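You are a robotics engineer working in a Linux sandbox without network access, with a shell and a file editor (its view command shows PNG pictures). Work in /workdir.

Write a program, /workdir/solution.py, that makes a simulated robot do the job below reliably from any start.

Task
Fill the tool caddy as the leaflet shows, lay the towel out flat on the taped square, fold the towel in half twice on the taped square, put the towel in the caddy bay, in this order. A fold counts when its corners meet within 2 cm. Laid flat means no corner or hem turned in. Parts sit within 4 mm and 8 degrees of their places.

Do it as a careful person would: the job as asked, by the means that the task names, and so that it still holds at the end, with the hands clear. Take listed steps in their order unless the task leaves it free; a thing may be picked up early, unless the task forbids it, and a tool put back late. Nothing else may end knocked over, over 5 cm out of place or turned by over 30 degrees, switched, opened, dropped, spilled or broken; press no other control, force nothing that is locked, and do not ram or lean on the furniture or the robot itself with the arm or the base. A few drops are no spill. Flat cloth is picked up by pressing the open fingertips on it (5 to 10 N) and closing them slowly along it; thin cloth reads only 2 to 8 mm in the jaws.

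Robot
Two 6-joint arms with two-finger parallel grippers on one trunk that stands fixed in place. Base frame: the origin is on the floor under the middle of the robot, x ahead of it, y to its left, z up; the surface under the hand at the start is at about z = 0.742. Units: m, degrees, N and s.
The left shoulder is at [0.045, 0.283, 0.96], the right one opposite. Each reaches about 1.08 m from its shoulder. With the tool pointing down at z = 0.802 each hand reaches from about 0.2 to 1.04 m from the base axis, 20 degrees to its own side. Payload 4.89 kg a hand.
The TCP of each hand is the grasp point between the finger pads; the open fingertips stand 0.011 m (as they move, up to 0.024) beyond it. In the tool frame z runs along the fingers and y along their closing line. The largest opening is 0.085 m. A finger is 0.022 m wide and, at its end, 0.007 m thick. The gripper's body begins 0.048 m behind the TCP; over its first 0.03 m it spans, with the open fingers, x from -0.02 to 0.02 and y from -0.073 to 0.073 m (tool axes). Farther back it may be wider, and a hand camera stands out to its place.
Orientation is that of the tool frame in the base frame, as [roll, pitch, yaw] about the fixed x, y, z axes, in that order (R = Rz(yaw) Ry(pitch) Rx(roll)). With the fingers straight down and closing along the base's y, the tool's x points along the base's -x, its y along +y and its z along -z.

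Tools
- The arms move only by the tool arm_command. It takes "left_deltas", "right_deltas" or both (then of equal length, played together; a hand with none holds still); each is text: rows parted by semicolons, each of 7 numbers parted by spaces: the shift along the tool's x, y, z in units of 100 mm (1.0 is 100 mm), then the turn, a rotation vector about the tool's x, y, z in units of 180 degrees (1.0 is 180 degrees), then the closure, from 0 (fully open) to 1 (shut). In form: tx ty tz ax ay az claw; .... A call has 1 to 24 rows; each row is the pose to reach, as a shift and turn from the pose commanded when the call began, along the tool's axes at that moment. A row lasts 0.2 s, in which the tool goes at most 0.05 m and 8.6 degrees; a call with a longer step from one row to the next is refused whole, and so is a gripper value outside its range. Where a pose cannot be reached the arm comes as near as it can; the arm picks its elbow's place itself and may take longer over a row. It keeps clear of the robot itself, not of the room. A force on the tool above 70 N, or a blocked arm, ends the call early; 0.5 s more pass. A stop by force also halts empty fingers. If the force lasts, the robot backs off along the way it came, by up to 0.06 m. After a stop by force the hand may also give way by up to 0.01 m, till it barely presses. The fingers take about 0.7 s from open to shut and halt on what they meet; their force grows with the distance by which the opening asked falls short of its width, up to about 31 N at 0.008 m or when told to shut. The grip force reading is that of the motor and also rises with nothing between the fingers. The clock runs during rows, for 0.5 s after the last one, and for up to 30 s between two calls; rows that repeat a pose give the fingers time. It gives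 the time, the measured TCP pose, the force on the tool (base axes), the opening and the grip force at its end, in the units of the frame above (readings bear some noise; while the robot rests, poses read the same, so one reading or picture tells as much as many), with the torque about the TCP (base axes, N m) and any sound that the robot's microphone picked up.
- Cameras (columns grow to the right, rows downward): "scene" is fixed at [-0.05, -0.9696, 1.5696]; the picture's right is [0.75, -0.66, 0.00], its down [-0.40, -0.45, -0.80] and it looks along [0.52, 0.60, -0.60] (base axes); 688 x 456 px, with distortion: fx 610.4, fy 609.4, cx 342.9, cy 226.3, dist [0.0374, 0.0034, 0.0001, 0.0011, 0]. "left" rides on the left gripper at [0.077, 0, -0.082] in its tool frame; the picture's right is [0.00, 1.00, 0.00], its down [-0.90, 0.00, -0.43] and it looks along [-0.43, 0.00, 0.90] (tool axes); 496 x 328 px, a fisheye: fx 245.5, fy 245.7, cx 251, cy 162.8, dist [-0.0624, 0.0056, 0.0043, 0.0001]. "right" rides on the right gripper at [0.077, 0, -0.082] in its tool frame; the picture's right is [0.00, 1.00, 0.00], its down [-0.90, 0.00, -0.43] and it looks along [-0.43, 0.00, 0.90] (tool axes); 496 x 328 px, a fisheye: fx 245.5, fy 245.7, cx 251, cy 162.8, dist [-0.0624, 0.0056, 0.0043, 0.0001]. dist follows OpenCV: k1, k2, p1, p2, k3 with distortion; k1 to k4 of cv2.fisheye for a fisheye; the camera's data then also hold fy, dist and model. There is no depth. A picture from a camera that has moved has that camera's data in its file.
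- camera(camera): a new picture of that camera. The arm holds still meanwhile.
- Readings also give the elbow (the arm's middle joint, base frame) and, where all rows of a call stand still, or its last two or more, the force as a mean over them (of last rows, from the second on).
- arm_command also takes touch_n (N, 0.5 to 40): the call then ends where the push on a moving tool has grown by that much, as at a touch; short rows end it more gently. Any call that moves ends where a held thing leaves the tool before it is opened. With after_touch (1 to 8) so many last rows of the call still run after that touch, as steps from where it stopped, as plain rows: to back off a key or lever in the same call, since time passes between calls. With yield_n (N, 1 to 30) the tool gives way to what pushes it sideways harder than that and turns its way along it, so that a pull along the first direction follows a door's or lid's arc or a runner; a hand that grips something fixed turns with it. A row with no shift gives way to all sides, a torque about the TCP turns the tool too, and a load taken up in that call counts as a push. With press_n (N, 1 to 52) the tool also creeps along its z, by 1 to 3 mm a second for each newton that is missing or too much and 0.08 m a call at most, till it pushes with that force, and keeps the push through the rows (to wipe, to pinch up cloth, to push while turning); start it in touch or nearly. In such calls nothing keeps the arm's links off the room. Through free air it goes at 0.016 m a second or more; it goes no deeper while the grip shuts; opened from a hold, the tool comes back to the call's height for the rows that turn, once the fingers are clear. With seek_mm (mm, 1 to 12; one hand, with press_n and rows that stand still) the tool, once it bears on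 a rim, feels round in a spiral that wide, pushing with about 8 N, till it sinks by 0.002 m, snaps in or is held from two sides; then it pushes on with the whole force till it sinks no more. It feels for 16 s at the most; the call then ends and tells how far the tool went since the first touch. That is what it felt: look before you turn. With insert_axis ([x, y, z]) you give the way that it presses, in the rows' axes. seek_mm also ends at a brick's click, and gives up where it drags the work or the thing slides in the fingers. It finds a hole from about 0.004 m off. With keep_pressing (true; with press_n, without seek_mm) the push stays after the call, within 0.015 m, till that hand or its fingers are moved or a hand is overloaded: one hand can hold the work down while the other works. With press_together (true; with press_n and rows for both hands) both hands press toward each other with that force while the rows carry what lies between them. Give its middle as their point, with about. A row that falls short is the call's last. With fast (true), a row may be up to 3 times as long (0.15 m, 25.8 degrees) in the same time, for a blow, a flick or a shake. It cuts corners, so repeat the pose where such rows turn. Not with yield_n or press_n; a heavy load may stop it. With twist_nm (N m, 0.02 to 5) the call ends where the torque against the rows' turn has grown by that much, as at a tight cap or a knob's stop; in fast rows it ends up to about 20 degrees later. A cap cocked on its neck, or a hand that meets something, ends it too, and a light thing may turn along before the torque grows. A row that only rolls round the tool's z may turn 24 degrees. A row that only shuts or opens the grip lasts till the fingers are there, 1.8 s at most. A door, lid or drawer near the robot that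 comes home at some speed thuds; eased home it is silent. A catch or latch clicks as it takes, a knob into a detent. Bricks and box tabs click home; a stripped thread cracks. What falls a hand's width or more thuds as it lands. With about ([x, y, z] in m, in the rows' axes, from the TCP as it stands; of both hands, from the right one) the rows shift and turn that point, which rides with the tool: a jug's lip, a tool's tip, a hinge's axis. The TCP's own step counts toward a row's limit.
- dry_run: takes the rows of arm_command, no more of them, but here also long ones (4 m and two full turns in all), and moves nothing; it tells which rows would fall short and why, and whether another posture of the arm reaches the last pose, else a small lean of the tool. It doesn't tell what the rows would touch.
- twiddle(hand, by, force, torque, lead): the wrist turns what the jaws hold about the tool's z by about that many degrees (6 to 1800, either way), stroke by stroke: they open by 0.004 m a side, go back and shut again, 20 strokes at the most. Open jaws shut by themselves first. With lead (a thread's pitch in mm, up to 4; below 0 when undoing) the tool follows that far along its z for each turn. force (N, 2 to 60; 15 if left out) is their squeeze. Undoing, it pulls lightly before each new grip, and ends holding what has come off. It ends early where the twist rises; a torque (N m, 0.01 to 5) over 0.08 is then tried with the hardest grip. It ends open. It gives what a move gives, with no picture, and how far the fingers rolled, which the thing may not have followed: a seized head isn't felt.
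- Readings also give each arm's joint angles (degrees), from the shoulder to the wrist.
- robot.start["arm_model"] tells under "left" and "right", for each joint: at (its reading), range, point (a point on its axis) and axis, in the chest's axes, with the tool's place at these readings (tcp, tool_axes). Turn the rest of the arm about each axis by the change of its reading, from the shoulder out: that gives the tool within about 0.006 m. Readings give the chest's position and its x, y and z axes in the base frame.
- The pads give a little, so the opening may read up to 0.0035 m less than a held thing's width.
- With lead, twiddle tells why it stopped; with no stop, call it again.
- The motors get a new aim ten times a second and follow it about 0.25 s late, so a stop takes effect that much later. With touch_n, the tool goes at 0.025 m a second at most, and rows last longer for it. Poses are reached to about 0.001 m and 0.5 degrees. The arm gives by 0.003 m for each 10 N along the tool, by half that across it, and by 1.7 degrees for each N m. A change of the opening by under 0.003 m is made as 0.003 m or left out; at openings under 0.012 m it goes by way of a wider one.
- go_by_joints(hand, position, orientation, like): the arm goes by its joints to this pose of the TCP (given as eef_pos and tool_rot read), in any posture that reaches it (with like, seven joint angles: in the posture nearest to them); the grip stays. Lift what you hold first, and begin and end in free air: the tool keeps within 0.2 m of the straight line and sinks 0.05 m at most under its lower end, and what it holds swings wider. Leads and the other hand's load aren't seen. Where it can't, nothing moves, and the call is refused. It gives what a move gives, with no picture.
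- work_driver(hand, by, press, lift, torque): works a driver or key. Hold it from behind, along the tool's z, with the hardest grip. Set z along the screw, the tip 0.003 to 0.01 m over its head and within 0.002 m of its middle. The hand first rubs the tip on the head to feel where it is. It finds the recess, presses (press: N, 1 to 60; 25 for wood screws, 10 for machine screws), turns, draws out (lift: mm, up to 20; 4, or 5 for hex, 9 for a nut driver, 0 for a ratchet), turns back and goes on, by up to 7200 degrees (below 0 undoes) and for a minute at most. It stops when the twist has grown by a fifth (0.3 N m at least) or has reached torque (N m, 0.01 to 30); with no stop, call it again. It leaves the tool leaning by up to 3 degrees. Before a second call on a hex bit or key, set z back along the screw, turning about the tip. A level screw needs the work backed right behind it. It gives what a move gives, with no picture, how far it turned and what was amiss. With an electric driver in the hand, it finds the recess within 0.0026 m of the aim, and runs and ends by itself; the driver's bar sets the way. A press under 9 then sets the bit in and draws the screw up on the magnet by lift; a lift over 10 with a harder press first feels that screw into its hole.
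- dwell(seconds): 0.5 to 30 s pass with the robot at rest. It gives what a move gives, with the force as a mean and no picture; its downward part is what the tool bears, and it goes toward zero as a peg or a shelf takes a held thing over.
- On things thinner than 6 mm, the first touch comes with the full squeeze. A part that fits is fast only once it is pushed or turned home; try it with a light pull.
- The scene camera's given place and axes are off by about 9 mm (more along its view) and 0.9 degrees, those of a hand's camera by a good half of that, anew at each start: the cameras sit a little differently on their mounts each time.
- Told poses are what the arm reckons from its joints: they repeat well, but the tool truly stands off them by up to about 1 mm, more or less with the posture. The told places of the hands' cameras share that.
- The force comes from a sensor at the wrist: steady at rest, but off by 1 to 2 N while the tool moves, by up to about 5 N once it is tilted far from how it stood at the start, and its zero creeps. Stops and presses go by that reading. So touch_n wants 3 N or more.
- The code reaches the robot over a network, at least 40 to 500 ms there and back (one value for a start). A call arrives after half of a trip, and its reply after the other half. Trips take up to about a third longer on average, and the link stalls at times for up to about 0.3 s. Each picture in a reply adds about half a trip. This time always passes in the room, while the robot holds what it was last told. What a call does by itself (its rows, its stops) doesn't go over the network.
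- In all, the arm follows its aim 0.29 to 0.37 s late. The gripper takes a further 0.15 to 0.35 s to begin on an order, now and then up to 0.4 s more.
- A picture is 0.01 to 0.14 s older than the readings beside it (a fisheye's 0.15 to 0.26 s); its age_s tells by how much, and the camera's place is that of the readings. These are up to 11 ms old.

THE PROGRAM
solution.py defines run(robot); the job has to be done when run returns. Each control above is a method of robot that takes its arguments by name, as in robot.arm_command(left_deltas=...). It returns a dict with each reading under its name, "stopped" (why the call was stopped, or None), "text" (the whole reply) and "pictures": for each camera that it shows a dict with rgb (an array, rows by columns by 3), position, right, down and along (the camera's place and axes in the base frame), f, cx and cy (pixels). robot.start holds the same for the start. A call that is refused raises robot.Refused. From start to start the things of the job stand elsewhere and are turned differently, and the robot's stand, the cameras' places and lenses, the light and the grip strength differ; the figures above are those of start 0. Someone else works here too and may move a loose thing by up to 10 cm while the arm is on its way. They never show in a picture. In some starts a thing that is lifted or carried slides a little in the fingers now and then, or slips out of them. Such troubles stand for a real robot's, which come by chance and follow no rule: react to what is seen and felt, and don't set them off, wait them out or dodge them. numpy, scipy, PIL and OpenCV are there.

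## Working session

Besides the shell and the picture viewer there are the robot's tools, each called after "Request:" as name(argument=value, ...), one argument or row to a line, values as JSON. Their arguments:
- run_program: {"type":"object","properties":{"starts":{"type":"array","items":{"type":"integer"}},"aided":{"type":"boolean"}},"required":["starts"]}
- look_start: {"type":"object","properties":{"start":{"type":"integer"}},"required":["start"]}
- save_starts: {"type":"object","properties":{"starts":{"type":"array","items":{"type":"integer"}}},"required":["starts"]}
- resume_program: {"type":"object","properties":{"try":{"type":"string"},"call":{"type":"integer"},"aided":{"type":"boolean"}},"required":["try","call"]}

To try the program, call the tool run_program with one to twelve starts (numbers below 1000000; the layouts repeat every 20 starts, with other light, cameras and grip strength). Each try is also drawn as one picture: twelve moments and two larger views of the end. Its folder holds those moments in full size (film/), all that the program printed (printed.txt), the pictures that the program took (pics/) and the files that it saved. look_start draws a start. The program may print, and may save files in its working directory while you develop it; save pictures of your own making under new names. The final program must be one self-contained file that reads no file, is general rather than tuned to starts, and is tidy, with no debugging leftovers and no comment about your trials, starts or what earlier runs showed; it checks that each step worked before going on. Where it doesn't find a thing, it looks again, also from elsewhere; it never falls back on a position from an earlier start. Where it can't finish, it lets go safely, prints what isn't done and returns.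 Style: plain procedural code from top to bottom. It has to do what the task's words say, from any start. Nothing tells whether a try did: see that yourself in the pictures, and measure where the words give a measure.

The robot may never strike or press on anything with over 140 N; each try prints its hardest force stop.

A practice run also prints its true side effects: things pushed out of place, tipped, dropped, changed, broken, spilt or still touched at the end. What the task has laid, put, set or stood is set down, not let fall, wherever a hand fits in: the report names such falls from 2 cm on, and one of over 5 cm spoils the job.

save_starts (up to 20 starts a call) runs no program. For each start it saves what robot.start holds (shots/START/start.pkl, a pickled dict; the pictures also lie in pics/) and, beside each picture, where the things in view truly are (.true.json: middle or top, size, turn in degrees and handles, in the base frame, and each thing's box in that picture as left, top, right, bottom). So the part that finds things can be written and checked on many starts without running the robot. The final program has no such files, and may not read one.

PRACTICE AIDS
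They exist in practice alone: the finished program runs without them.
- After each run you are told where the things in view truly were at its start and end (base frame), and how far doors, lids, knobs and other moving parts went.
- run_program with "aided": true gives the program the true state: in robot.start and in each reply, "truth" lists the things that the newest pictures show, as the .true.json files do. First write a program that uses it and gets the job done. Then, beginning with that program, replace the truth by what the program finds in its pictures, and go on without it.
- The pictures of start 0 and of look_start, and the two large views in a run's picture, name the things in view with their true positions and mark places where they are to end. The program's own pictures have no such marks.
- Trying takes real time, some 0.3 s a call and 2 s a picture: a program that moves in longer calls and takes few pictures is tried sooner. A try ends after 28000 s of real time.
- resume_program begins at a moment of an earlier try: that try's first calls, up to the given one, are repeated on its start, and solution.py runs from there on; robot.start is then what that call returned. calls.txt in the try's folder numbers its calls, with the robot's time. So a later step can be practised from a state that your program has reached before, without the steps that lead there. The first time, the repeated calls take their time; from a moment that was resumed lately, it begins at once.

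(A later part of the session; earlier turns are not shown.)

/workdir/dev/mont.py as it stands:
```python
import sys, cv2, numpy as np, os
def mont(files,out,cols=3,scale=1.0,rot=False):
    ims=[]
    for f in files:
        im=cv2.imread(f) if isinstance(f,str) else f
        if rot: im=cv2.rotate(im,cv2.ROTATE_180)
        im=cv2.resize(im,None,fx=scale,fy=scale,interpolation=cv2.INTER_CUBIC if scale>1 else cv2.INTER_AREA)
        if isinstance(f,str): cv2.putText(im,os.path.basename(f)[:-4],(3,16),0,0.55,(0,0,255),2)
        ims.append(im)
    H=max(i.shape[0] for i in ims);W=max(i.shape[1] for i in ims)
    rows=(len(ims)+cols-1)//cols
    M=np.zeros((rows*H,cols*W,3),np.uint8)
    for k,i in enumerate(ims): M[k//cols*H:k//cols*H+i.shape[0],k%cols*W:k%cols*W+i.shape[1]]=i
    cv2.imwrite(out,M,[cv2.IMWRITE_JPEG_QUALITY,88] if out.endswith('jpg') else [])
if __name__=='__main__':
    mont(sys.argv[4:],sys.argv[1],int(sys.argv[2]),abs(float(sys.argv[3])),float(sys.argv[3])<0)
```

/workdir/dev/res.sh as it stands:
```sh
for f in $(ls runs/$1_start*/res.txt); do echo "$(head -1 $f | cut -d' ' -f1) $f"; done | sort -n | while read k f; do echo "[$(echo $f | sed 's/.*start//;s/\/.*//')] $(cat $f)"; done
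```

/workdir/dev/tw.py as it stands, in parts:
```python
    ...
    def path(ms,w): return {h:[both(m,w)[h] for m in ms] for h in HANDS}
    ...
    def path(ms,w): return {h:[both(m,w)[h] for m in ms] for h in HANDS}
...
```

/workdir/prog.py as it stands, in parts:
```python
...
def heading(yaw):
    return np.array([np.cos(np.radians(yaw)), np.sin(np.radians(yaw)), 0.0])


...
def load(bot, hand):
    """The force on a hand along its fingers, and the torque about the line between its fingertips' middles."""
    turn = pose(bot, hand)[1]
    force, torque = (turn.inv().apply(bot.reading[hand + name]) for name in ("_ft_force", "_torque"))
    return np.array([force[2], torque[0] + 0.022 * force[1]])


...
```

```bash
cd /workdir; sed -n 208,440p prog.py
```

```text
    pixels = rgb.reshape(-1, 3)
    pixels = pixels[(pixels[:, 1] > 35) & (pixels[:, 1] > pixels[:, 2]) & (pixels[:, 1] < 240)]
    greenness = np.log(pixels[:, 1] / (pixels[:, 0] + 1))
    return TABLE_COLOUR / np.median(pixels[greenness > np.percentile(greenness, 92) - 0.08], axis=0)


def ramp(v, low, high):
    return np.clip((v - low) / (high - low), 0, 1)


def describe(raw, error, gain, tcp, turn, opening):
    """A hand camera's picture as maps of its colours, and of where the fingers leave the view free."""
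    told = np.array(raw["position"]), np.array([raw["right"], raw["down"], raw["along"]])
    pic = remounted(SimpleNamespace(told=told, dist=list(raw["dist"]), centre=np.array([raw["cx"], raw["cy"]]),
                                    focal=np.array([raw["f"], raw["fy"]])), error)
    pic.rgb = (raw["rgb"] * gain).astype(np.float32)
    red, green, blue = np.log(cv2.GaussianBlur(pic.rgb, (0, 0), 0.7) + 0.03).transpose(2, 0, 1)
    pic.light = pic.rgb.mean(axis=2)
    lit = ramp(pic.light, 0.15, 0.25)
    pic.blue = ramp(blue - green, 0.15, 0.35) * ramp(pic.light, 0.05, 0.12)
    pic.green = ramp(green - red, 0.10, 0.20) * ramp(blue - green, 0.15, 0.0) * lit
    pic.yellow = ramp(green - blue, 0.35, 0.7) * lit
    pic.brass = cv2.dilate(ramp(green - blue, 0.25, 0.4) * (1 - pic.green) * lit, np.ones((7, 7)))
    pic.red = ramp(red - green, 0.3, 0.6) * (1 - pic.yellow) * lit
    pic.white = ramp(pic.light, 0.35, 0.55) * (1 - pic.green) * (1 - pic.blue) * (1 - pic.yellow) * (1 - pic.red)

    free = cv2.morphologyEx((raw["rgb"].max(axis=2) > 12).astype(np.uint8), cv2.MORPH_CLOSE, np.ones((41, 41)))
    free = cv2.erode(free, np.ones((7, 7)), borderValue=0)
    for side in (-1, 1):
        for x, ys, zs in ((0.012, (-0.002, 0.014), (-0.03, finger_length(opening))),
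                          (0.020, (-0.009, 0.034), (-0.07, finger_length(opening) - 0.040))):
            box = [[a, side * (opening / 2 + b), c] for a in (-x, 0, x) for b in ys for c in zs]
            cv2.fillConvexPoly(free, cv2.convexHull(project(pic, tcp + turn.apply(box)).astype(np.int32)), 0)
    pic.free = free.astype(np.float32)
    return pic


def look(bot, hand):
    raw = bot.robot.camera(camera=hand)["pictures"][hand]
    if hand not in bot.gain:
        bot.gain[hand] = white_balance(raw["rgb"].astype(float))
    return describe(raw, bot.mount[hand], bot.gain[hand], *pose(bot, hand), gap(bot, hand))


def look_from(bot, hand, eye, yaw, pitch=0.0, opening=None):
    """Takes the camera to the point eye and takes a picture."""
    turn = down(yaw, pitch)
    turn = leaned(hand, eye - turn.apply(CAMERA), turn)
    hop(bot, hand, eye - turn.apply(CAMERA), turn, opening)
    return look(bot, hand)


def grid(place, size, cell, z):
    """Points on a level rectangle about a place; the first index runs along its x."""
    xs, ys = (cell * np.arange(-int(s / 2 / cell), int(s / 2 / cell) + 1) for s in size)
    x, y = np.meshgrid(xs, ys, indexing="ij")
    return level(place, z) + x[..., None] * heading(place[2]) + y[..., None] * heading(place[2] + 90)


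def within(points, middle, size):
    return (abs(points[..., 0] - middle[0]) < size[0] / 2) & (abs(points[..., 1] - middle[1]) < size[1] / 2)


def match(pic, pattern, around, span, yaws, z, cell):
    """The place within span of around where a pattern fits best, and its score (1 at best).

    pattern(points) gives (colour, region, weight) triples for points in the thing's own frame.
    """
    extent = 0.0
    probe = grid((0, 0, 0), (1.0, 1.0), 0.01, 0.0)
    for _, region, _ in pattern(probe):
        extent = max(extent, 2 * np.linalg.norm(probe[region], axis=1).max() + 0.02)
    ground = grid((*around[:2], 0), (2 * span + extent,) * 2, cell, z)
    free = sample(pic, pic.free, ground).astype(np.float32)
    maps = {colour: sample(pic, getattr(pic, colour), ground).astype(np.float32) * free for colour, _, _ in pattern(probe)}
    best = (-np.inf, None)
    for yaw in yaws:
        own, score = grid((0, 0, -yaw), (extent, extent), cell, 0.0), 0.0
        for colour, region, weight in pattern(own):
            kernel = (region / region.sum()).astype(np.float32)
            seen = cv2.matchTemplate(free, kernel, cv2.TM_CCORR)
            score += weight * 1.1 * cv2.matchTemplate(maps[colour], kernel, cv2.TM_CCORR) / (seen + 0.1)
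        i, j = np.unravel_index(score.argmax(), score.shape)
        if score[i, j] > best[0]:
            best = (score[i, j], np.array([*ground[i + len(own) // 2, j + len(own) // 2, :2], yaw]))
    return best[1], best[0]


def circle(radius, z, count=48):
    normals = np.array([heading(a) for a in np.arange(count) * 360 / count])
    return normals * radius + z * Z, normals


def rectangle(size, z, spacing=0.004, corner=0.01):
    points, normals = [], []
    for axis, other in ((0, 1), (1, 0)):
        along = np.arange(corner - size[other] / 2, size[other] / 2 - corner, spacing)
        for side in (-1, 1):
            normal = side * np.eye(3)[axis]
            points += [normal * size[axis] / 2 + t * np.eye(3)[other] + z * Z for t in along]
            normals += [normal] * len(along)
    return np.array(points), np.array(normals)


def fit_outline(pic, image, outline, place, reaches):
    """Snaps an outline (points, normals) onto the edges where the image rises along the normals.

    Gives the place, how far the outline had to swell, the edge points seen and which of them agree.
    """
    place, swell = np.array(place, float), 0.0
    for reach in reaches:
        normals = placed((0, 0, place[2]), outline[1])
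        points = placed(place, outline[0]) + swell * normals
        steps = np.linspace(-reach, reach, 41)
        lines = points[:, None] + steps[:, None] * normals[:, None]
        pixel = np.linalg.norm(points.mean(axis=0) - pic.position) / pic.focal[0]
        rise = gaussian_filter1d(sample(pic, image, lines), 0.6 * pixel * 20 / reach, axis=1, order=1, mode="nearest")
        offsets, strength = steps[rise.argmax(axis=1)], np.maximum(rise.max(axis=1), 0)
        strength *= sample(pic, pic.free, lines).min(axis=1) > 0.5
        weight = np.sqrt(np.minimum(strength / (np.percentile(strength, 70) + 1e-9), 1.0))
        basis = np.c_[normals[:, :2], np.cross(points - level(place, 0), normals)[:, 2], np.ones(len(points))]
        change = least_squares(lambda v: np.r_[weight * (basis @ v - offsets) / (0.5 * pixel), v / [0.01, 0.01, 0.1, 0.002]],
                               np.zeros(4), loss="cauchy", x_scale=0.001).x
        place += [change[0], change[1], np.degrees(change[2])]
        swell += change[3]
    agree = (abs(basis @ change - offsets) < pixel) & (weight > 0.35)
    return SimpleNamespace(place=place, swell=swell, seen=points + offsets[:, None] * normals, agree=agree)


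def fit_mount(sightings, place):
    """How the camera sits on its mount, from edges of one thing seen in several pictures.

    Each sighting is (picture, points seen, the same points and their normals in the thing's frame).
    """
    rays = [(seen - pic.position) @ pic.axes.T for pic, seen, _, _ in sightings]

    def misfit(v):
        errors = [v[:6] / [0.003, 0.003, 0.006, 0.006, 0.006, 0.006]]
        for ray, (pic, _, points, normals) in zip(rays, sightings):
            pic = remounted(pic, v[:6])
            direction = ray @ pic.axes
            hits = pic.position + direction * ((points[:, 2] - pic.position[2]) / direction[:, 2])[:, None]
            off = np.sum((hits - placed(v[6:], points)) * placed((0, 0, v[8]), normals), axis=1)
            errors.append(off * pic.focal[0] / np.linalg.norm(ray, axis=1))
        return np.concatenate(errors)

    fit = least_squares(misfit, np.r_[np.zeros(6), place], loss="soft_l1", f_scale=0.7, x_scale="jac")
    return fit.x[:6], fit.x[6:], np.median(abs(fit.fun[6:]))


# ---------------------------------------------------------------- the caddy and the tray

def caddy_pattern(points):
    block, bay = within(points, (0, 0), BLOCK_SIZE), within(points, (BAY_MIDDLE, 0), BAY_SIZE)
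    by_block = within(points, (0, 0), np.add(BLOCK_SIZE, 0.03)) & ~block
    around = within(points, (CADDY_MIDDLE, 0), np.add(CADDY_SIZE, 0.03)) & ~within(points, (CADDY_MIDDLE, 0), CADDY_SIZE)
    taken = within(points, (0, 0), (0.024, 0.23)) | within(points, (0, 0.058), (0.056, 0.128))
    return [("blue", block & ~taken, 0.5), ("blue", by_block, -0.5), ("white", bay, 0.2), ("green", block | bay, -1.0),
            ("green", around, 0.3)]


def tray_pattern(points):
    tray = within(points, (0, 0), TRAY_SIZE)
    around = within(points, (0, 0), np.add(TRAY_SIZE, 0.03)) & ~tray
    return [("white", tray, 0.5), ("green", tray, -1.0), ("green", around, 0.5), ("white", around, -0.3)]


def find_caddy(pic, known=None):
    """The caddy's place, close to where it is known to have been or else anywhere on the table; or None."""
    if known is None:
        known = match(pic, caddy_pattern, (0.58, -0.2), 0.33, range(-180, 180, 6), BLOCK_TOP, 0.005)[0]
    place, score = match(pic, caddy_pattern, known, 0.04, known[2] + np.arange(-6, 6.1), BLOCK_TOP, 0.002)
    return place if score > 0.55 and abs(place - known)[:2].max() < 0.035 else None


def find_hole(pic, caddy, part):
    """The middle of the part's hole, or None where it is filled or hidden."""
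    spots = grid((*placed(caddy, part.hole * Y)[:2], caddy[2]), (0.02, 0.02), 0.001, BLOCK_TOP).reshape(-1, 1, 3)
    points, normals = circle(part.bore, 0.0)
    outside, inside = (sample(pic, pic.light * pic.blue, spots + points + side * normals) for side in (0.0015, -0.0015))
    spot = spots[np.log((outside + 0.05) / (inside + 0.05)).clip(-0.3, 0.3).mean(axis=1).argmax(), 0]
    rim = fit_outline(pic, pic.light, circle(part.bore, BLOCK_TOP), level(spot, 0), (0.003, 0.002))
    empty = sample(pic, pic.white + pic.yellow + pic.red, spot + points * 0.6).mean() < 0.1
    return level(rim.place, BLOCK_TOP) if empty and rim.agree.mean() > 0.6 and abs(rim.swell) < 0.002 else None


def sight_holes(pic, caddy):
    """The holes that a picture shows, as a sighting for fit_mount."""
    found = [(find_hole(pic, caddy, part), [0, part.hole, BLOCK_TOP]) for part in PARTS]
    found = np.array([pair for pair in found if pair[0] is not None]).reshape(-1, 2, 3).repeat(2, axis=0)
    return pic, found[:, 0], found[:, 1], np.tile([X, Y], (len(found) // 2, 1))


def find_tray(pic, known=None):
    """The tray's place, close to where it is known to have been or else anywhere on the table; or None."""
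    if known is None:
        place, score = match(pic, tray_pattern, (0.55, -0.35), 0.3, range(-90, 90, 5), TRAY_RIM, 0.005)
    else:
        place, score = match(pic, tray_pattern, known, 0.03, known[2] + np.arange(-9, 10, 3), TRAY_RIM, 0.004)
    rim = fit_outline(pic, -pic.rgb[..., 0], rectangle(TRAY_SIZE, TRAY_RIM), place, (0.01, 0.005, 0.003))
    ends = rim.agree[abs(rectangle(TRAY_SIZE, TRAY_RIM)[1][:, 0]) > 0]
    return rim.place if score > 0.6 and rim.agree.mean() > 0.3 and ends.mean() > 0.2 else None


def find_bowl(pic, part, around, span, foot):
    """The foot of the mortar or the sieve, standing upright at the height foot; or None."""
    z = foot + part.height
    points, normals = circle(BOWL_RADIUS, 0.0, 32)
    bare = (1 - pic.green) * (1 - pic.blue) * pic.free
    spots = grid(level(around, 0), (2 * span, 2 * span), 0.0015, z).reshape(-1, 1, 3)
    spots = spots[sample(pic, bare * (pic.light < 0.75), spots + 0.7 * points[::4]).mean(axis=1) > 0.7]
    rim, inside = (sample(pic, pic.light, spots + points + side * normals) for side in (0.0012, -0.003))
    score = np.log((rim + 0.05) / (inside + 0.05)).clip(-0.2, 0.2).mean(axis=1) / 0.2
    score *= (sample(pic, pic.brass, spots + points).mean(axis=1) > 0.3) == (part.name == "sieve")
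    if not (score > 0.7).any():
        return None
    fit = fit_outline(pic, pic.light, circle(BOWL_RADIUS, z), level(spots[score.argmax(), 0], 0), (0.003, 0.002))
    return level(fit.place, foot) if fit.agree.mean() > 0.5 else None


def is_seated(pic, caddy, part):
    """Whether the picture shows the part upright in its hole."""
    foot = placed(caddy, [0, part.hole, part.floor])
    if part.colour is None:
        seen = find_bowl(pic, part, foot, 0.015, part.floor)
        return seen is not None and np.linalg.norm(seen - foot) < 0.007
    shafts = grid(level(foot, 0), (0.014, 0.014), 0.001, foot[2]).reshape(-1, 1, 3) + np.outer(np.arange(0.028, 0.056, 0.002), Z)
    return sample(pic, getattr(pic, part.colour), shafts).mean(axis=1).max() > 0.5


def search(bot, find, what):
    """Looks over the right half of the table from one point after another until find sees its thing."""
    for x, y, yaw in ((0.58, -0.24, 0), (0.56, -0.40, 0), (0.62, -0.12, 0), (0.45, -0.3, 0), (0.55, -0.45, 60)):
```

```bash
cd /workdir; sed -n 440,625p prog.py
```

```text
    for x, y, yaw in ((0.58, -0.24, 0), (0.56, -0.40, 0), (0.62, -0.12, 0), (0.45, -0.3, 0), (0.55, -0.45, 60)):
        place = find(look_from(bot, "right", np.array([x, y, 1.2]), yaw, -12))
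        if place is not None:
            return place
    raise Unfinished("the %s was not found" % what)


def placing_yaw(caddy):
    """The hand's yaw over the block: jaws across the row, camera on the side of the holes still empty."""
    return nearest(caddy[2] + 90, 45)


def calibrate_right(bot):
    """Finds the caddy and, from its holes seen from all sides, how the right camera sits."""
    for _ in range(3):
        bot.caddy = search(bot, find_caddy, "caddy")
        sightings = []
        for shift, z, turn in ((0.05, 0.98, -90), (0, 0.895, -135), (0, 0.895, -85), (0, 0.895, -35),
                               (0, 0.895, 15), (-0.04, 0.96, 0)):
            hop(bot, "right", placed(bot.caddy, [0, shift, z]), down(placing_yaw(bot.caddy) + turn), OPEN, 0.89)
            pic = look(bot, "right")
            caddy = find_caddy(pic, bot.caddy)
            if caddy is None:
                break
            sightings.append(sight_holes(pic, caddy))
        sightings = [s for s in sightings if len(s[1]) >= 6]
        if len(sightings) >= 5:
            mount, caddy, misfit = fit_mount(sightings, bot.caddy)
            if misfit < 0.5:
                bot.mount["right"], bot.caddy = mount, caddy
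                return
    raise Unfinished("the caddy's holes could not be measured")


def locate_part(bot, part):
    """Looks at a part from close above. Gives its foot and the yaw to grip it with."""
    foot = placed(bot.tray, [part.stand, 0, TRAY_FLOOR])
    for _ in range(6):
        yaw = bot.tray[2] + part.turn
        pic = look_from(bot, "right", level(foot, 0.975) - 0.02 * heading(yaw), yaw, 0, OPEN)
        if part.colour is None:
            seen = find_bowl(pic, part, foot, 0.12, foot[2])
            if seen is None:
                seen = search(bot, lambda view: find_bowl(view, part, foot, 0.25, TRAY_FLOOR), part.name)
            raised = (within(relative(bot.tray, seen), (0, 0), TRAY_SIZE)
                      or within(relative(bot.caddy, seen), (BAY_MIDDLE, 0), BAY_SIZE))
            seen[2] = TRAY_FLOOR if raised else TABLE
        else:
            tray = find_tray(pic, bot.tray)
            bot.tray = search(bot, find_tray, "tray") if tray is None else tray
            seen = placed(bot.tray, [part.stand, 0, TRAY_FLOOR])
        if np.linalg.norm(seen - foot) < 0.012 and seen[2] == foot[2] and pose(bot, "right")[0][2] < 0.95:
            return seen, bot.tray[2] + part.turn
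        foot = seen
    raise Unfinished("the %s was not found" % part.name)


def holds(bot, part):
    return bot.opening["right"] == 0 and abs(gap(bot, "right") - part.width) < 0.004


def carry_part(bot, part, way, **how):
    """Moves the right hand with a part in it. False if the part has slipped out."""
    arrived = move(bot, {"right": way}, **how)
    if not arrived and holds(bot, part) and "left the tool" not in str(bot.reading["stopped"]):
        raise Unfinished("the hand with the %s was stopped on its way" % part.name)
    return arrived and holds(bot, part)


def let_go_of_part(bot, part):
    move(bot, {"right": [(None, None, part.width + 0.016)]})
    travel(bot, {"right": [(level(pose(bot, "right")[0], max(0.90, pose(bot, "right")[0][2])),)]}, step=0.03)


def pick_part(bot, part):
    """Lifts a part clear of the others. Gives where its foot is in the tool frame, or None if it isn't held."""
    foot, yaw = locate_part(bot, part)
    grip = foot + part.grip * Z
    hop(bot, "right", foot + (part.height + 0.03) * Z, down(yaw), min(OPEN, part.width + 0.03), 0.893)
    if move(bot, {"right": [(grip, down(yaw))]}, touch_n=6):
        move(bot, {"right": [(grip, down(yaw), part.width + 0.008)]})
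        move(bot, {"right": [(None, None, 0.0)]})
    tcp, turn = pose(bot, "right")
    if (holds(bot, part) and carry_part(bot, part, [(tcp + 0.03 * Z,)], step=0.01)
            and carry_part(bot, part, [(level(tcp, CARRY_HEIGHT + part.grip),)], step=0.03)):
        return turn.inv().apply(foot - tcp) * [1, 0, 1]
    let_go_of_part(bot, part)
    return None


def locate_hole(bot, part):
    """Looks at the part's hole from close above, past the part in the jaws. None if that has slipped out."""
    for back in (0.015, 0.0, 0.03, 0.015):
        turn = down(placing_yaw(bot.caddy))
        tcp = placed(bot.caddy, [0, part.hole, CARRY_HEIGHT + part.grip]) - turn.apply((CAMERA[0] - back) * X)
        if not carry_part(bot, part, [(tcp, turn)]):
            return None
        pic = look(bot, "right")
        caddy = find_caddy(pic, bot.caddy)
        bot.caddy = search(bot, find_caddy, "caddy") if caddy is None else caddy
        hole = None if caddy is None else find_hole(pic, caddy, part)
        if hole is not None:
            return hole
    raise Unfinished("the hole for the %s was not found" % part.name)


def insert_part(bot, part, foot):
    """Lowers the held part to the bottom of its hole, feeling for the hole if it meets the rim."""
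    def depth():
        return BLOCK_TOP - pose(bot, "right")[0][2] + foot[2]

    for _ in range(4):
        hole = locate_hole(bot, part)
        turn = down(placing_yaw(bot.caddy))
        at_rim = None if hole is None else hole - turn.apply(foot)
        if hole is None or not carry_part(bot, part, [(level(at_rim, CARRY_HEIGHT + part.grip), turn),
                                                      (at_rim + 0.022 * Z,)], step=0.03):
            return False
        if move(bot, {"right": [(at_rim + 0.003 * Z, turn)]}, touch_n=4):
            move(bot, {"right": [(at_rim + (part.floor - BLOCK_TOP - 0.005) * Z, turn)]}, step=0.002, touch_n=4)
        if depth() < BLOCK_TOP - part.floor - 0.002:
            move(bot, {"right": [()]}, rows=10, press_n=5)
        if depth() < 0.005:
            move(bot, {"right": [()]}, rows=3, press_n=8, seek_mm=4)
        if depth() > 0.005:
            return True
        if not carry_part(bot, part, [(level(pose(bot, "right")[0], CARRY_HEIGHT + part.grip),)], step=0.02):
            return False
    raise Unfinished("the %s would not go into its hole" % part.name)


def square_blade(bot, part):
    """Pinches the seated spatula's flat blade, which turns it along the row."""
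    tcp, turn = pose(bot, "right")
    move(bot, {"right": [(None, None, 0.022)]})
    travel(bot, {"right": [(tcp + (part.height - part.grip + 0.006) * Z, turn)]}, step=0.02)
    move(bot, {"right": [(None, None, 0.0)]}, rows=8, hold=3)


def check_seat(bot, part):
    for back in (0.06, 0.04, 0.08):
        yaw = placing_yaw(bot.caddy)
        pic = look_from(bot, "right", placed(bot.caddy, [0, part.hole, 0.98]) - back * heading(yaw), yaw, 0, OPEN)
        caddy = find_caddy(pic, bot.caddy)
        bot.caddy = search(bot, find_caddy, "caddy") if caddy is None else caddy
        if is_seated(pic, bot.caddy, part):
            return True
    return False


def seat_part(bot, part):
    for _ in range(5):
        foot = pick_part(bot, part)
        if foot is None:
            continue
        inserted = insert_part(bot, part, foot)
        if inserted and part.name == "spatula":
            square_blade(bot, part)
        let_go_of_part(bot, part)
        if inserted and check_seat(bot, part):
            return
    raise Unfinished("the %s could not be put in its place" % part.name)


def fill_caddy(bot):
    calibrate_right(bot)
    bot.tray = search(bot, find_tray, "tray")
    for part in PARTS:
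        seat_part(bot, part)


# ---------------------------------------------------------------- the taped square

def square_pattern(points):
    return [("yellow", within(points, (0, 0), (SQUARE,) * 2) & ~within(points, (0, 0), (SQUARE - 2 * TAPE,) * 2), 1.0)]


def find_square(pic):
    place, score = match(pic, square_pattern, (0.6, 0.2), 0.25, range(-45, 45, 3), TABLE, 0.006)
    return place if score > 0.4 else None


def sight_tape(pic, square):
    """The edges of the tape that a picture shows, as a sighting for fit_mount."""
    outer, inner = rectangle((SQUARE,) * 2, TABLE, 0.01, 0.025), rectangle((SQUARE - 2 * TAPE,) * 2, TABLE, 0.01)
    points, normals = np.r_[outer[0], inner[0]], np.r_[-outer[1], inner[1]]
```

```bash
cd /workdir; bash dev/res.sh 027 | cut -c1-200 | head -40; ls runs | sed 's/_start.*//' | uniq -c | tail -8; df -h /workdir | tail -1; cat dev/off.py; ls start0/pics shots | head -40
```

```text
[133] 0
lay drop35 01:289 12:349 23:284 03:349 z[1,1,2,1] open 0.99 top 10
[139] 1
lay drop20 01:289 12:353 23:282 03:345 z[2,1,3,1] open 0.99 top 13
[137] 2
lay touch 01:291 12:347 23:282 03:340 z[1,1,8,1] open 0.97 top 13
[131] 3
lay touchpat 01:290 12:347 23:282 03:345 z[1,1,5,9] open 0.97 top 9
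[129] 4
lay drop50 01:293 12:350 23:270 03:334 z[1,1,1,1] open 0.98 top 10
[130] 5
lay back 01:288 12:336 23:278 03:326 z[1,4,5,1] open 0.93 top 16
[125] 6
lay drop35pat 01:289 12:348 23:282 03:349 z[2,1,7,1] open 0.98 top 11
[121] 7
lay drop35 01:291 12:349 23:278 03:347 z[1,1,1,1] open 0.98 top 10
[136] 8
lay drop20 01:290 12:350 23:283 03:346 z[2,1,2,1] open 0.98 top 11
[128] 9
lay touch 01:291 12:344 23:279 03:339 z[1,1,16,7] open 0.97 top 16
[134] 10
lay touchpat 01:90 12:75 23:181 03:333 z[1,1,1,5] open 0.33 top 38
[138] 11
lay drop50 01:288 12:349 23:271 03:341 z[2,1,10,1] open 0.98 top 16
      1 020
      1 021
      1 022
      1 023
     12 024
      1 025
     12 026
     12 027
/dev/vda        252G  3.8G   78G   5% /
import sys; sys.path.insert(0,'/workdir'); sys.path.insert(0,'/workdir/dev')
import prog as P, numpy as np, cv2, time, glob, pickle
from vis0 import load,T,N,top,virt
from mont import mont
from scipy.spatial.transform import Rotation as Rot
def desc(d,mount=None,gain=None):
    h=d['cam']; r=d['r']
    if gain is None: gain=d.get('gain'); gain=P.white_balance(d['pic']['rgb'].astype(float)) if gain is None else gain
    if mount is None: mount=d.get('mount',np.zeros(6))
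    return P.describe(d['pic'],mount,gain,np.array(r[h+'_eef_pos']),Rot.from_euler('xyz',r[h+'_tool_rot'],degrees=True),r[h+'_finger_gap'])
def true_caddy(d):
    t=T(d,'tool caddy'); a=t['yaw']+90; return np.r_[(np.array(t['centre'])+0.115*P.heading(a))[:2],a]
def true_tray(d):
    t=T(d,'white drying tray'); return np.r_[t['centre'][:2],t['yaw']+90]
def err(a,b): return None if a is None else '[%.1f %.1f %.1f]'%(1000*(a[0]-b[0]),1000*(a[1]-b[1]),P.nearest(a[2]-b[2],0) if len(a)>2 and len(b)>2 else 0)
def classes(p):
    im=p.white[...,None]*[220,220,220]+p.blue[...,None]*[255,0,0]+p.green[...,None]*[0,160,0]+p.yellow[...,None]*[0,255,255]+p.red[...,None]*[0,0,255]
    return (im.clip(0,255)*(0.4+0.6*p.free[...,None])).astype(np.uint8)
def shown(p): return ((p.rgb[...,::-1]*200).clip(0,255)*(0.5+0.5*p.free[...,None])+(1-p.free[...,None])*[60,0,60]).clip(0,255).astype(np.uint8)
shots:
0
1
10
11
12
13
14
15
16
17
18
19
2
3
4
5
6
7
8
9

start0/pics:
000_left.json
000_left.png
000_right.json
000_right.png
000_scene.json
000_scene.png
```

```bash
cd /workdir; cat shots/0/pics/000_scene.true.json | python3 -c "
import json,sys
d=json.load(sys.stdin)
for t in (d if isinstance(d,list) else d.get('things',d)): print(json.dumps(t)[:700])
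"; cat dev/tw.py | head -160
```

```text
{"name": "tool caddy", "centre": [0.571, -0.225, 0.756], "size": [0.25, 0.31, 0.028], "yaw": -93.0, "tilt": 0, "foot_top_z": [0.742, 0.77], "box": [248, 199, 439, 331]}
{"name": "agate mortar", "centre": [0.483, -0.424, 0.761], "size": [0.058, 0.058, 0.03], "yaw": -94.0, "tilt": 0, "foot_top_z": [0.746, 0.776], "box": [363, 312, 397, 345]}
{"name": "brass sieve", "centre": [0.556, -0.428, 0.76], "size": [0.05, 0.05, 0.028], "yaw": -94.0, "tilt": 0, "foot_top_z": [0.746, 0.774], "box": [397, 296, 424, 326]}
{"name": "agate pestle", "centre": [0.613, -0.432, 0.783], "size": [0.02, 0.02, 0.074], "yaw": -94.0, "tilt": 0, "foot_top_z": [0.746, 0.82], "box": [428, 272, 439, 300]}
{"name": "powder brush", "centre": [0.664, -0.436, 0.797], "size": [0.014, 0.013, 0.102], "yaw": -94.0, "tilt": 0, "foot_top_z": [0.746, 0.848], "box": [450, 250, 460, 287]}
{"name": "micro spatula", "centre": [0.715, -0.439, 0.802], "size": [0.008, 0.008, 0.112], "yaw": -94.0, "tilt": 0, "foot_top_z": [0.746, 0.858], "box": [469, 235, 478, 275]}
{"name": "towel", "centre": [0.616, 0.095, 0.76], "corners": [[0.533, 0.027, 0.745], [0.658, 0.031, 0.769], [0.713, 0.188, 0.752], [0.584, 0.236, 0.755]], "top_z": 0.792, "own_corners": [[0.59, 0.02, 0.743], [0.549, 0.111, 0.743], [0.603, 0.226, 0.743], [0.725, 0.074, 0.743]], "lies_open": 0.3, "box": [226, 158, 310, 217]}
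{"name": "taped square", "top": [0.65, 0.16, 0.742], "size": [0.458, 0.458], "yaw": -90.0}
{"name": "caddy bay", "top": [0.534, -0.223, 0.746], "size": [0.242, 0.228], "yaw": -93.0}
{"name": "grinding kit leaflet", "centre": [0.891, -0.361, 0.875], "size": [0.42, 0.193, 0.265], "yaw": -95.0, "tilt": 0, "foot_top_z": [0.742, 1.007], "box": [397, 101, 626, 298]}
{"name": "white drying tray", "centre": [0.595, -0.431, 0.754], "size": [0.085, 0.3, 0.024], "yaw": -94.0, "tilt": 0, "foot_top_z": [0.742, 0.766], "box": [351, 262, 496, 359]}
"""towel experiments on top of prog"""
import sys; sys.path.insert(0,'/workdir/dev')
from wrap import *
from prog import *
Rot=Rotation
def tips(hand,point,turn,opening,limit=0.805):
    """waypoint: lowest fingertip at point's height, the middle between the tips over point"""
    for angle in range(0,46,2):
        t=min((turn*Rot.from_euler('y',s*angle,degrees=True) for s in (1,-1)),key=lambda t:arm_stretch(hand,point-0.022*t.apply(Z),t))
        if arm_stretch(hand,point-0.022*t.apply(Z),t)<limit: break
    low=0.011*abs(t.apply(X)[2])+(opening/2+0.007)*abs(t.apply(Y)[2])
    return point-finger_length(opening)*t.apply(Z)+low*Z,t,opening
def tipnow(bot,h):
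    p,R=pose(bot,h); return p+0.024*R.apply(Z)
def tilted(u,angle,yaw):
    """fingers tipped toward u by angle"""
    return Rot.from_rotvec(np.cross(u,Z)*angle,degrees=True)*down(yaw)
def pinch(bot,G,bite,op,roll=0,z0=TABLE,F=7,stay=0.5):
    """G: hand -> (edge point, inward, yaw)"""
    S={h:(level(c+u*(bite-op/2),z0),tilted(u,roll,y),u) for h,(c,u,y) in G.items()}
    W={}
    for h,(p,R,u) in S.items():
        here,held=pose(bot,h); top=max(0.89 if h=='right' and np.linalg.norm((here-p)[:2])>0.08 else 0.82,0)
        W[h]=[(level(here,max(here[2],top+0.02)),leaned(h,level(here,max(here[2],top+0.02)),held,0.81)),tips(h,level(p,top),R,op),tips(h,p+0.05*Z,R,op)]
    travel(bot,W)
    move(bot,{h:[tips(h,p+z*Z,R,op,0.80) for z in (0.03,0.012,0.004,0.0005)] for h,(p,R,u) in S.items()})
    move(bot,{h:[()] for h in S},rows=3,press_n=F)
    move(bot,{h:[(pose(bot,h)[0]+u*op*stay,None,0.0)] for h,(p,R,u) in S.items()},rows=max(3,int(op/0.007)),hold=3,press_n=F)
    for k in range(3):
        if min(bot.reading[h+'_grasp_force'] for h in S)>17: break
        move(bot,{h:[()] for h in S},rows=2,press_n=F)
    return {h:gap(bot,h) for h in S}
def corners(): return np.array(truth('towel')['own_corners'])
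def rel(i,j): K=corners(); return '%d-%d:%s'%(i,j,str(np.round((K[i]-K[j])*1000).astype(int).tolist()).replace(' ',''))
def spread():
    K=corners(); return int(1000*max(np.linalg.norm(a-b) for a in K for b in K))
def state():
    t=truth('towel'); C=corners(); d=lambda i,j:int(1000*np.linalg.norm(C[i]-C[j]))
    return '01:%d 12:%d 23:%d 03:%d z%s open %.2f top %d'%(d(0,1),d(1,2),d(2,3),d(0,3),str(np.round((C[:,2]-TABLE)*1000).astype(int).tolist()).replace(' ',''),t['lies_open'],1000*(t['top_z']-TABLE))
def park_right(bot):
    p=np.array([0.40,bot.square[1]-0.58,1.02]); here,held=pose(bot,'right')
    if np.linalg.norm(here-p)>0.03:
        hop(bot,'right',p,down(45),OPEN,0.92)
def view(bot,tag,c,hh,yaw=0):
    if pose(bot,'left')[0][2]<0.85: travel(bot,{'left':[(level(pose(bot,'left')[0],0.9),)]})
    park_right(bot); D['tag']=tag
    return look_from(bot,'left',level(c,TABLE+hh),yaw,-12,OPEN)
def release_stroke(bot,U,Y0,h0,bite,pat,z0=TABLE,op=0.055):
    P0={h:level(tipnow(bot,h),z0) for h in U}
    at=lambda h,d,z,g:tips(h,P0[h]+U[h]*(d+g/2)+Z*z,down(Y0[h]),g,0.81)
    move(bot,{h:[(None,None,0.015)] for h in U})
    W={h:[at(h,-0.005,h0,op),at(h,bite,h0,op)] for h in U}
    if pat:
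        for h in U: W[h]+=[at(h,bite,h0+0.012,op),at(h,bite/2+0.003,h0+0.012,op),at(h,bite/2+0.003,0.002,op)]
    move(bot,W,step=0.008)
    if pat: move(bot,{h:[()] for h in U},rows=4,press_n=pat)
def lay(bot,A,uA,B,uB,mid,bite=0.037,st=0.006,pat=5):
    """A: left hand's corner, B: right hand's"""
    y2=nearest(bearing(uA)-90,0,180); y3=nearest(bearing(uB)-90,40,180)
    g=pinch(bot,{'left':(A,uA,y2),'right':(B,uB,y3)},bite,bite+0.02)
    a,b=pose(bot,'left')[0],pose(bot,'right')[0]
    Y0={'left':y2+nearest(-135-bearing(uA),0),'right':y3+nearest(135-bearing(uB),0)}
    m=np.array([mid[0]-0.13,mid[1],TABLE+0.38])
    def both(m,w): return dict(left=(m+Y*w/2,down(Y0['left'])),right=(m-Y*w/2,leaned('right',m-Y*w/2,down(Y0['right']),0.808)))
    def path(ms,w): return {h:[both(m,w)[h] for m in ms] for h in HANDS}
    E=both(m,0.21)
    move(bot,dict(left=[(a+0.08*Z,),E['left']],right=[(b+0.08*Z,leaned('right',b+0.08*Z,down(y3))),E['right']]),step=0.04,hold=1)
    g=(gap(bot,'left'),gap(bot,'right'))
    move(bot,path([m],0.31),step=0.005,touch_n=3.5)
    w=np.linalg.norm(pose(bot,'left')[0]-pose(bot,'right')[0])-0.012
    xe=mid[0]+0.175-bite*0.7
    move(bot,path([m-X*0.04,m+X*0.02-Z*0.06,np.array([xe-0.03,m[1],TABLE+0.07]),np.array([xe,m[1],TABLE+0.045])],w),step=0.03)
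    release_stroke(bot,{'left':heading(45),'right':heading(-45)},Y0,st,bite,pat)
    return g,round(w,3)
def arc(bot,G,ends,height,tilt,h,slack={}):
    W={}
    for hand,(c,u,yaw) in G.items():
        g=level(tipnow(bot,hand),TABLE); W[hand]=[]
        for f in np.linspace(0,1,9)[1:]:
            q=(1-np.cos(np.pi*f))/4+f/2
            W[hand].append(tips(hand,g+(level(ends[hand],TABLE+h)-g)*q+(Z*height+slack.get(hand,0))*np.sin(np.pi*f),tilted(-u,tilt*q,yaw),0.0))
    return move(bot,W,step=0.025)
def release_slide(bot,G,tilt,h,bite,op=0.012,mode='out',pat=0,z0=TABLE):
    P0={hand:level(tipnow(bot,hand),TABLE+h) for hand in G}; ct=np.cos(np.radians(tilt))
    at=lambda hand,d,z:tips(hand,P0[hand]+G[hand][1]*(d-op/2*ct)+Z*z,tilted(-G[hand][1],tilt,G[hand][2]),op,0.81)
    move(bot,{hand:[at(hand,0,0)] for hand in G},rows=3,hold=2)
    if mode=='out': move(bot,{hand:[at(hand,bite+0.022,0.001),at(hand,bite+0.03,0.03)] for hand in G},step=0.008)
    else: move(bot,{hand:[at(hand,0.045*np.sin(np.radians(tilt)),0.045*ct)] for hand in G},step=0.008)
    if pat:
        at=lambda hand,z:tips(hand,level(P0[hand]+G[hand][1]*(bite-0.008),z0+z),down(G[hand][2]),0.0,0.81)
        move(bot,{hand:[at(hand,0.04),at(hand,0.02),at(hand,0.008),at(hand,0.003)] for hand in G},step=0.02)
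        move(bot,{hand:[()] for hand in G},rows=3,press_n=pat)
def up(bot,hands,dz=0.06):
    travel(bot,{h:[(pose(bot,h)[0]+dz*Z,leaned(h,pose(bot,h)[0]+dz*Z,pose(bot,h)[1],0.812))] for h in hands})
def grab(bot,G,bite,roll,z0=TABLE,extra=0.014):
    T=dict(G)
    for k in range(3):
        g=pinch(bot,T,bite+0.004*k,bite+0.004*k+extra,roll,z0)
        T={h:T[h] for h in T if g[h]<0.0007}
        if not T: break
        res('   missed',list(T),bite)
        move(bot,{h:[(pose(bot,h)[0]+0.04*Z,None,0.03)] for h in T})
    return [gap(bot,h) for h in G]
def side(bot,tag,target,yaw,hand='left',pitch=35):
    D['tag']='side-'+tag; turn=down(yaw,pitch); eye=level(target-0.15*heading(yaw),0.825)
    hop(bot,hand,eye-turn.apply(CAMERA),turn,OPEN,0.83); look(bot,hand); D.setdefault('targets',[]).append(np.array(target).tolist()); pickle.dump(D['targets'],open('targets.pkl','wb'))
def resume(robot,square=(0.65,0.31,0)):
    bot=begin(robot); bot.square=np.array(square,float)
    for h in HANDS: bot.opening[h]=0.0 if gap(bot,h)<0.009 else min(OPEN,gap(bot,h))
    return bot
def drape(bot,E,u,L,R,end_h=0.02,drag=0.015,step=0.025,z0=TABLE):
    """E: hand -> final fingertip xy; cloth of free length L hangs below; laid down moving along u"""
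    W={h:[tips(h,level(E[h]-u*(L*(1-f)+drag*(1-f))+u*(0 if f else 0.0),z0+end_h+(L-end_h+0.004)*(1-f)),R[h],0.0) for f in np.linspace(0,1,5)] for h in E}
    return move(bot,W,step=step)
def rels(b=0): return ' '.join(rel(i,b) for i in range(4) if i!=b)+' top %d SPREAD %d'%(1000*(truth('towel')['top_z']-TABLE),spread())
def peek(bot,tag='peek'): D['tag']=tag; look(bot,'left')
def quad(bot,pic,z=0.002,caddy=None,region=None):
    o=towel_outline(pic,region or ((*bot.square[:2],0),(0.48,0.48)),TABLE+z,caddy); K=fit_sides(o); return K
def tcaddy():
    t=truth('tool caddy'); a=t['yaw']+90; return np.r_[(np.array(t['centre'])+0.115*heading(a))[:2],a]
def lay2(bot,A,uA,B,uB,mid,bite=0.037,roll=0):
    y2=nearest(bearing(uA)-90,0,180); y3=nearest(bearing(uB)-90,40,180)
    T={'left':(A,uA,y2),'right':(B,uB,y3)}
    for k in range(3):
        g=pinch(bot,T,bite,bite+0.02,roll+3*k); T={h:T[h] for h in T if g[h]<0.0012}
        if not T: break
        res('   missed',list(T)); move(bot,{h:[(pose(bot,h)[0]+0.04*Z,None,0.03)] for h in T})
    a,b=pose(bot,'left')[0],pose(bot,'right')[0]
    Y0={'left':y2+nearest(-135-bearing(uA),0),'right':y3+nearest(135-bearing(uB),0)}
    m=np.array([mid[0]-0.13,mid[1],TABLE+0.38])
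    def both(m,w): return dict(left=(m+Y*w/2,down(Y0['left'])),right=(m-Y*w/2,leaned('right',m-Y*w/2,down(Y0['right']),0.808)))
    def path(ms,w): return {h:[both(m,w)[h] for m in ms] for h in HANDS}
    E=both(m,0.22)
    if not move(bot,dict(left=[(a+0.08*Z,),E['left']],right=[(b+0.08*Z,leaned('right',b+0.08*Z,down(y3))),E['right']]),step=0.04,hold=1): raise Unfinished('lift')
    g=(gap(bot,'left'),gap(bot,'right'))
    move(bot,path([m],0.31),step=0.005,touch_n=3.5)
    w=np.linalg.norm(pose(bot,'left')[0]-pose(bot,'right')[0])-0.012
    xe=mid[0]+0.175-bite*0.7
    move(bot,path([m-X*0.04,m+X*0.02-Z*0.06,np.array([xe-0.03,m[1],TABLE+0.07]),np.array([xe,m[1],TABLE+0.045])],w),step=0.03)
    release_stroke(bot,{'left':heading(45),'right':heading(-45)},Y0,0.006,bite,0)
    return g,round(w,3)
def hangfold(bot,M,u,Y0,op,L,E,drag,spread_=0.0,end_h=0.012,z0=0.001,need=0.0012,tag='1',b=None):
    """M: hand -> pinch point; u: drape direction; E: hand -> last fingertip place"""
    T={h:(M[h],u,Y0[h]) for h in M}; R={h:down(Y0[h]) for h in M}
    g=pinch(bot,T,op/2,op,0,TABLE+z0,stay=0)
    c=np.mean([E[h] for h in E],axis=0); out={h:unit(E[h]-c)*spread_/2 if len(E)>1 else 0*X for h in E}
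    top=L+0.045; back=L-end_h+drag+0.04
    ok=move(bot,{h:[tips(h,level(M[h],TABLE+0.06),R[h],0.0),tips(h,level(M[h]+out[h],TABLE+top),R[h],0.0),tips(h,level(E[h]+out[h]-u*back,TABLE+top),R[h],0.0)] for h in M},step=0.025,hold=4)
    peek(bot,'hang'+tag); res('  hang',[g[h] for h in g],ok,[bot.reading[h+'_ft_force'][1] for h in M],rel(2,1)+rel(3,0) if b is None else rels(b))
    ok=move(bot,{h:[tips(h,level(E[h]+out[h]-u*drag,TABLE+end_h+0.01),R[h],0.0),tips(h,level(E[h],TABLE+end_h),R[h],0.0)] for h in M},step=0.02)
    move(bot,{h:[(None,None,0.014),(pose(bot,h)[0]+u*0.035,None,0.05)] for h in M},rows=4,hold=1)
    return ok
```

View /workdir/start0/pics/000_scene.png

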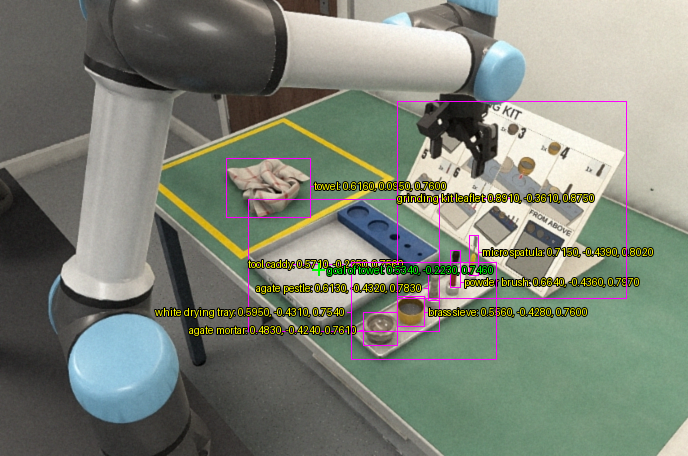

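```bash
cd /workdir
python3 - <<'E'
import json,numpy as np,sys
sys.path.insert(0,'.')
import prog as P
for s in range(20):
    d=json.load(open(f'shots/{s}/pics/000_scene.true.json')); d=d if isinstance(d,list) else d.get('things',d)
    T={t['name']:t for t in d}; sq=np.array(T['taped square']['top'][:2]); L=T.get('grinding kit leaflet'); b=T['caddy bay']
    c=np.array(L['centre'][:2]); u=P.heading(L['yaw'])[:2]; v=P.heading(L['yaw']+90)[:2]
    cs=[c+a*u*0.21+e*v*0.0965 for a in(-1,1) for e in(-1,1)]; cs.sort(key=lambda p:-p[1]); nl=min(cs[:2],key=lambda p:p[0])
    print(s,'sq',sq,'leaflet near-left',np.round(nl,3),'rel',np.round(nl-sq,3),'yaw',L['yaw'],'bay',b['top'][:2],b['yaw'],'rel',np.round(b['top'][:2]-sq,2))
E
sed -n 1,60p runs/027_start133/calls.txt | cut -c1-110 | awk 'NR>14 && NR<50'
```

```text
0 sq [0.65 0.16] leaflet near-left [ 0.813 -0.143] rel [ 0.163 -0.303] yaw -95.0 bay [0.534, -0.223] -93.0 rel [-0.12 -0.38]
1 sq [0.65 0.31] leaflet near-left [0.815 0.018] rel [ 0.165 -0.292] yaw -88.0 bay [0.588, -0.075] -93.0 rel [-0.06 -0.38]
2 sq [0.5  0.26] leaflet near-left [0.689 0.021] rel [ 0.189 -0.239] yaw -98.0 bay [0.435, -0.034] -161.0 rel [-0.06 -0.29]
3 sq [0.55 0.26] leaflet near-left [0.751 0.087] rel [ 0.201 -0.173] yaw -96.0 bay [0.524, -0.061] 178.0 rel [-0.03 -0.32]
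4 sq [0.55 0.16] leaflet near-left [ 0.714 -0.02 ] rel [ 0.164 -0.18 ] yaw -91.0 bay [0.455, -0.198] -103.0 rel [-0.1  -0.36]
5 sq [0.65 0.21] leaflet near-left [ 0.774 -0.109] rel [ 0.124 -0.319] yaw -76.0 bay [0.557, -0.173] -94.0 rel [-0.09 -0.38]
6 sq [0.65 0.26] leaflet near-left [ 0.829 -0.039] rel [ 0.179 -0.299] yaw -93.0 bay [0.591, -0.117] -92.0 rel [-0.06 -0.38]
15 19.5 s arm_command
16 22.9 s arm_command
17 25.0 s arm_command
18 26.4 s arm_command
19 27.8 s arm_command
20 29.1 s arm_command
21 30.5 s arm_command
22 31.9 s arm_command
23 33.3 s arm_command
24 36.5 s arm_command
25 37.8 s arm_command
26 40.4 s arm_command
27 42.3 s arm_command
28 46.7 s arm_command
29 47.7 s arm_command
30 48.7 s arm_command
31 50.9 s arm_command
32 51.9 s arm_command
33 56.6 s arm_command
34 59.0 s arm_command
35 59.1 s camera
36 60.4 s arm_command
37 63.1 s arm_command
38 65.3 s arm_command
39 66.7 s arm_command
40 68.1 s arm_command
41 69.5 s arm_command
42 72.6 s arm_command
43 74.4 s arm_command
44 74.5 s camera
45 75.8 s arm_command
46 77.3 s arm_command
47 80.1 s arm_command
48 81.3 s arm_command
49 81.4 s cameraTraceback (most recent call last):
  File "<stdin>", line 7, in <module>
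TypeError: 'NoneType' object is not subscriptable
```

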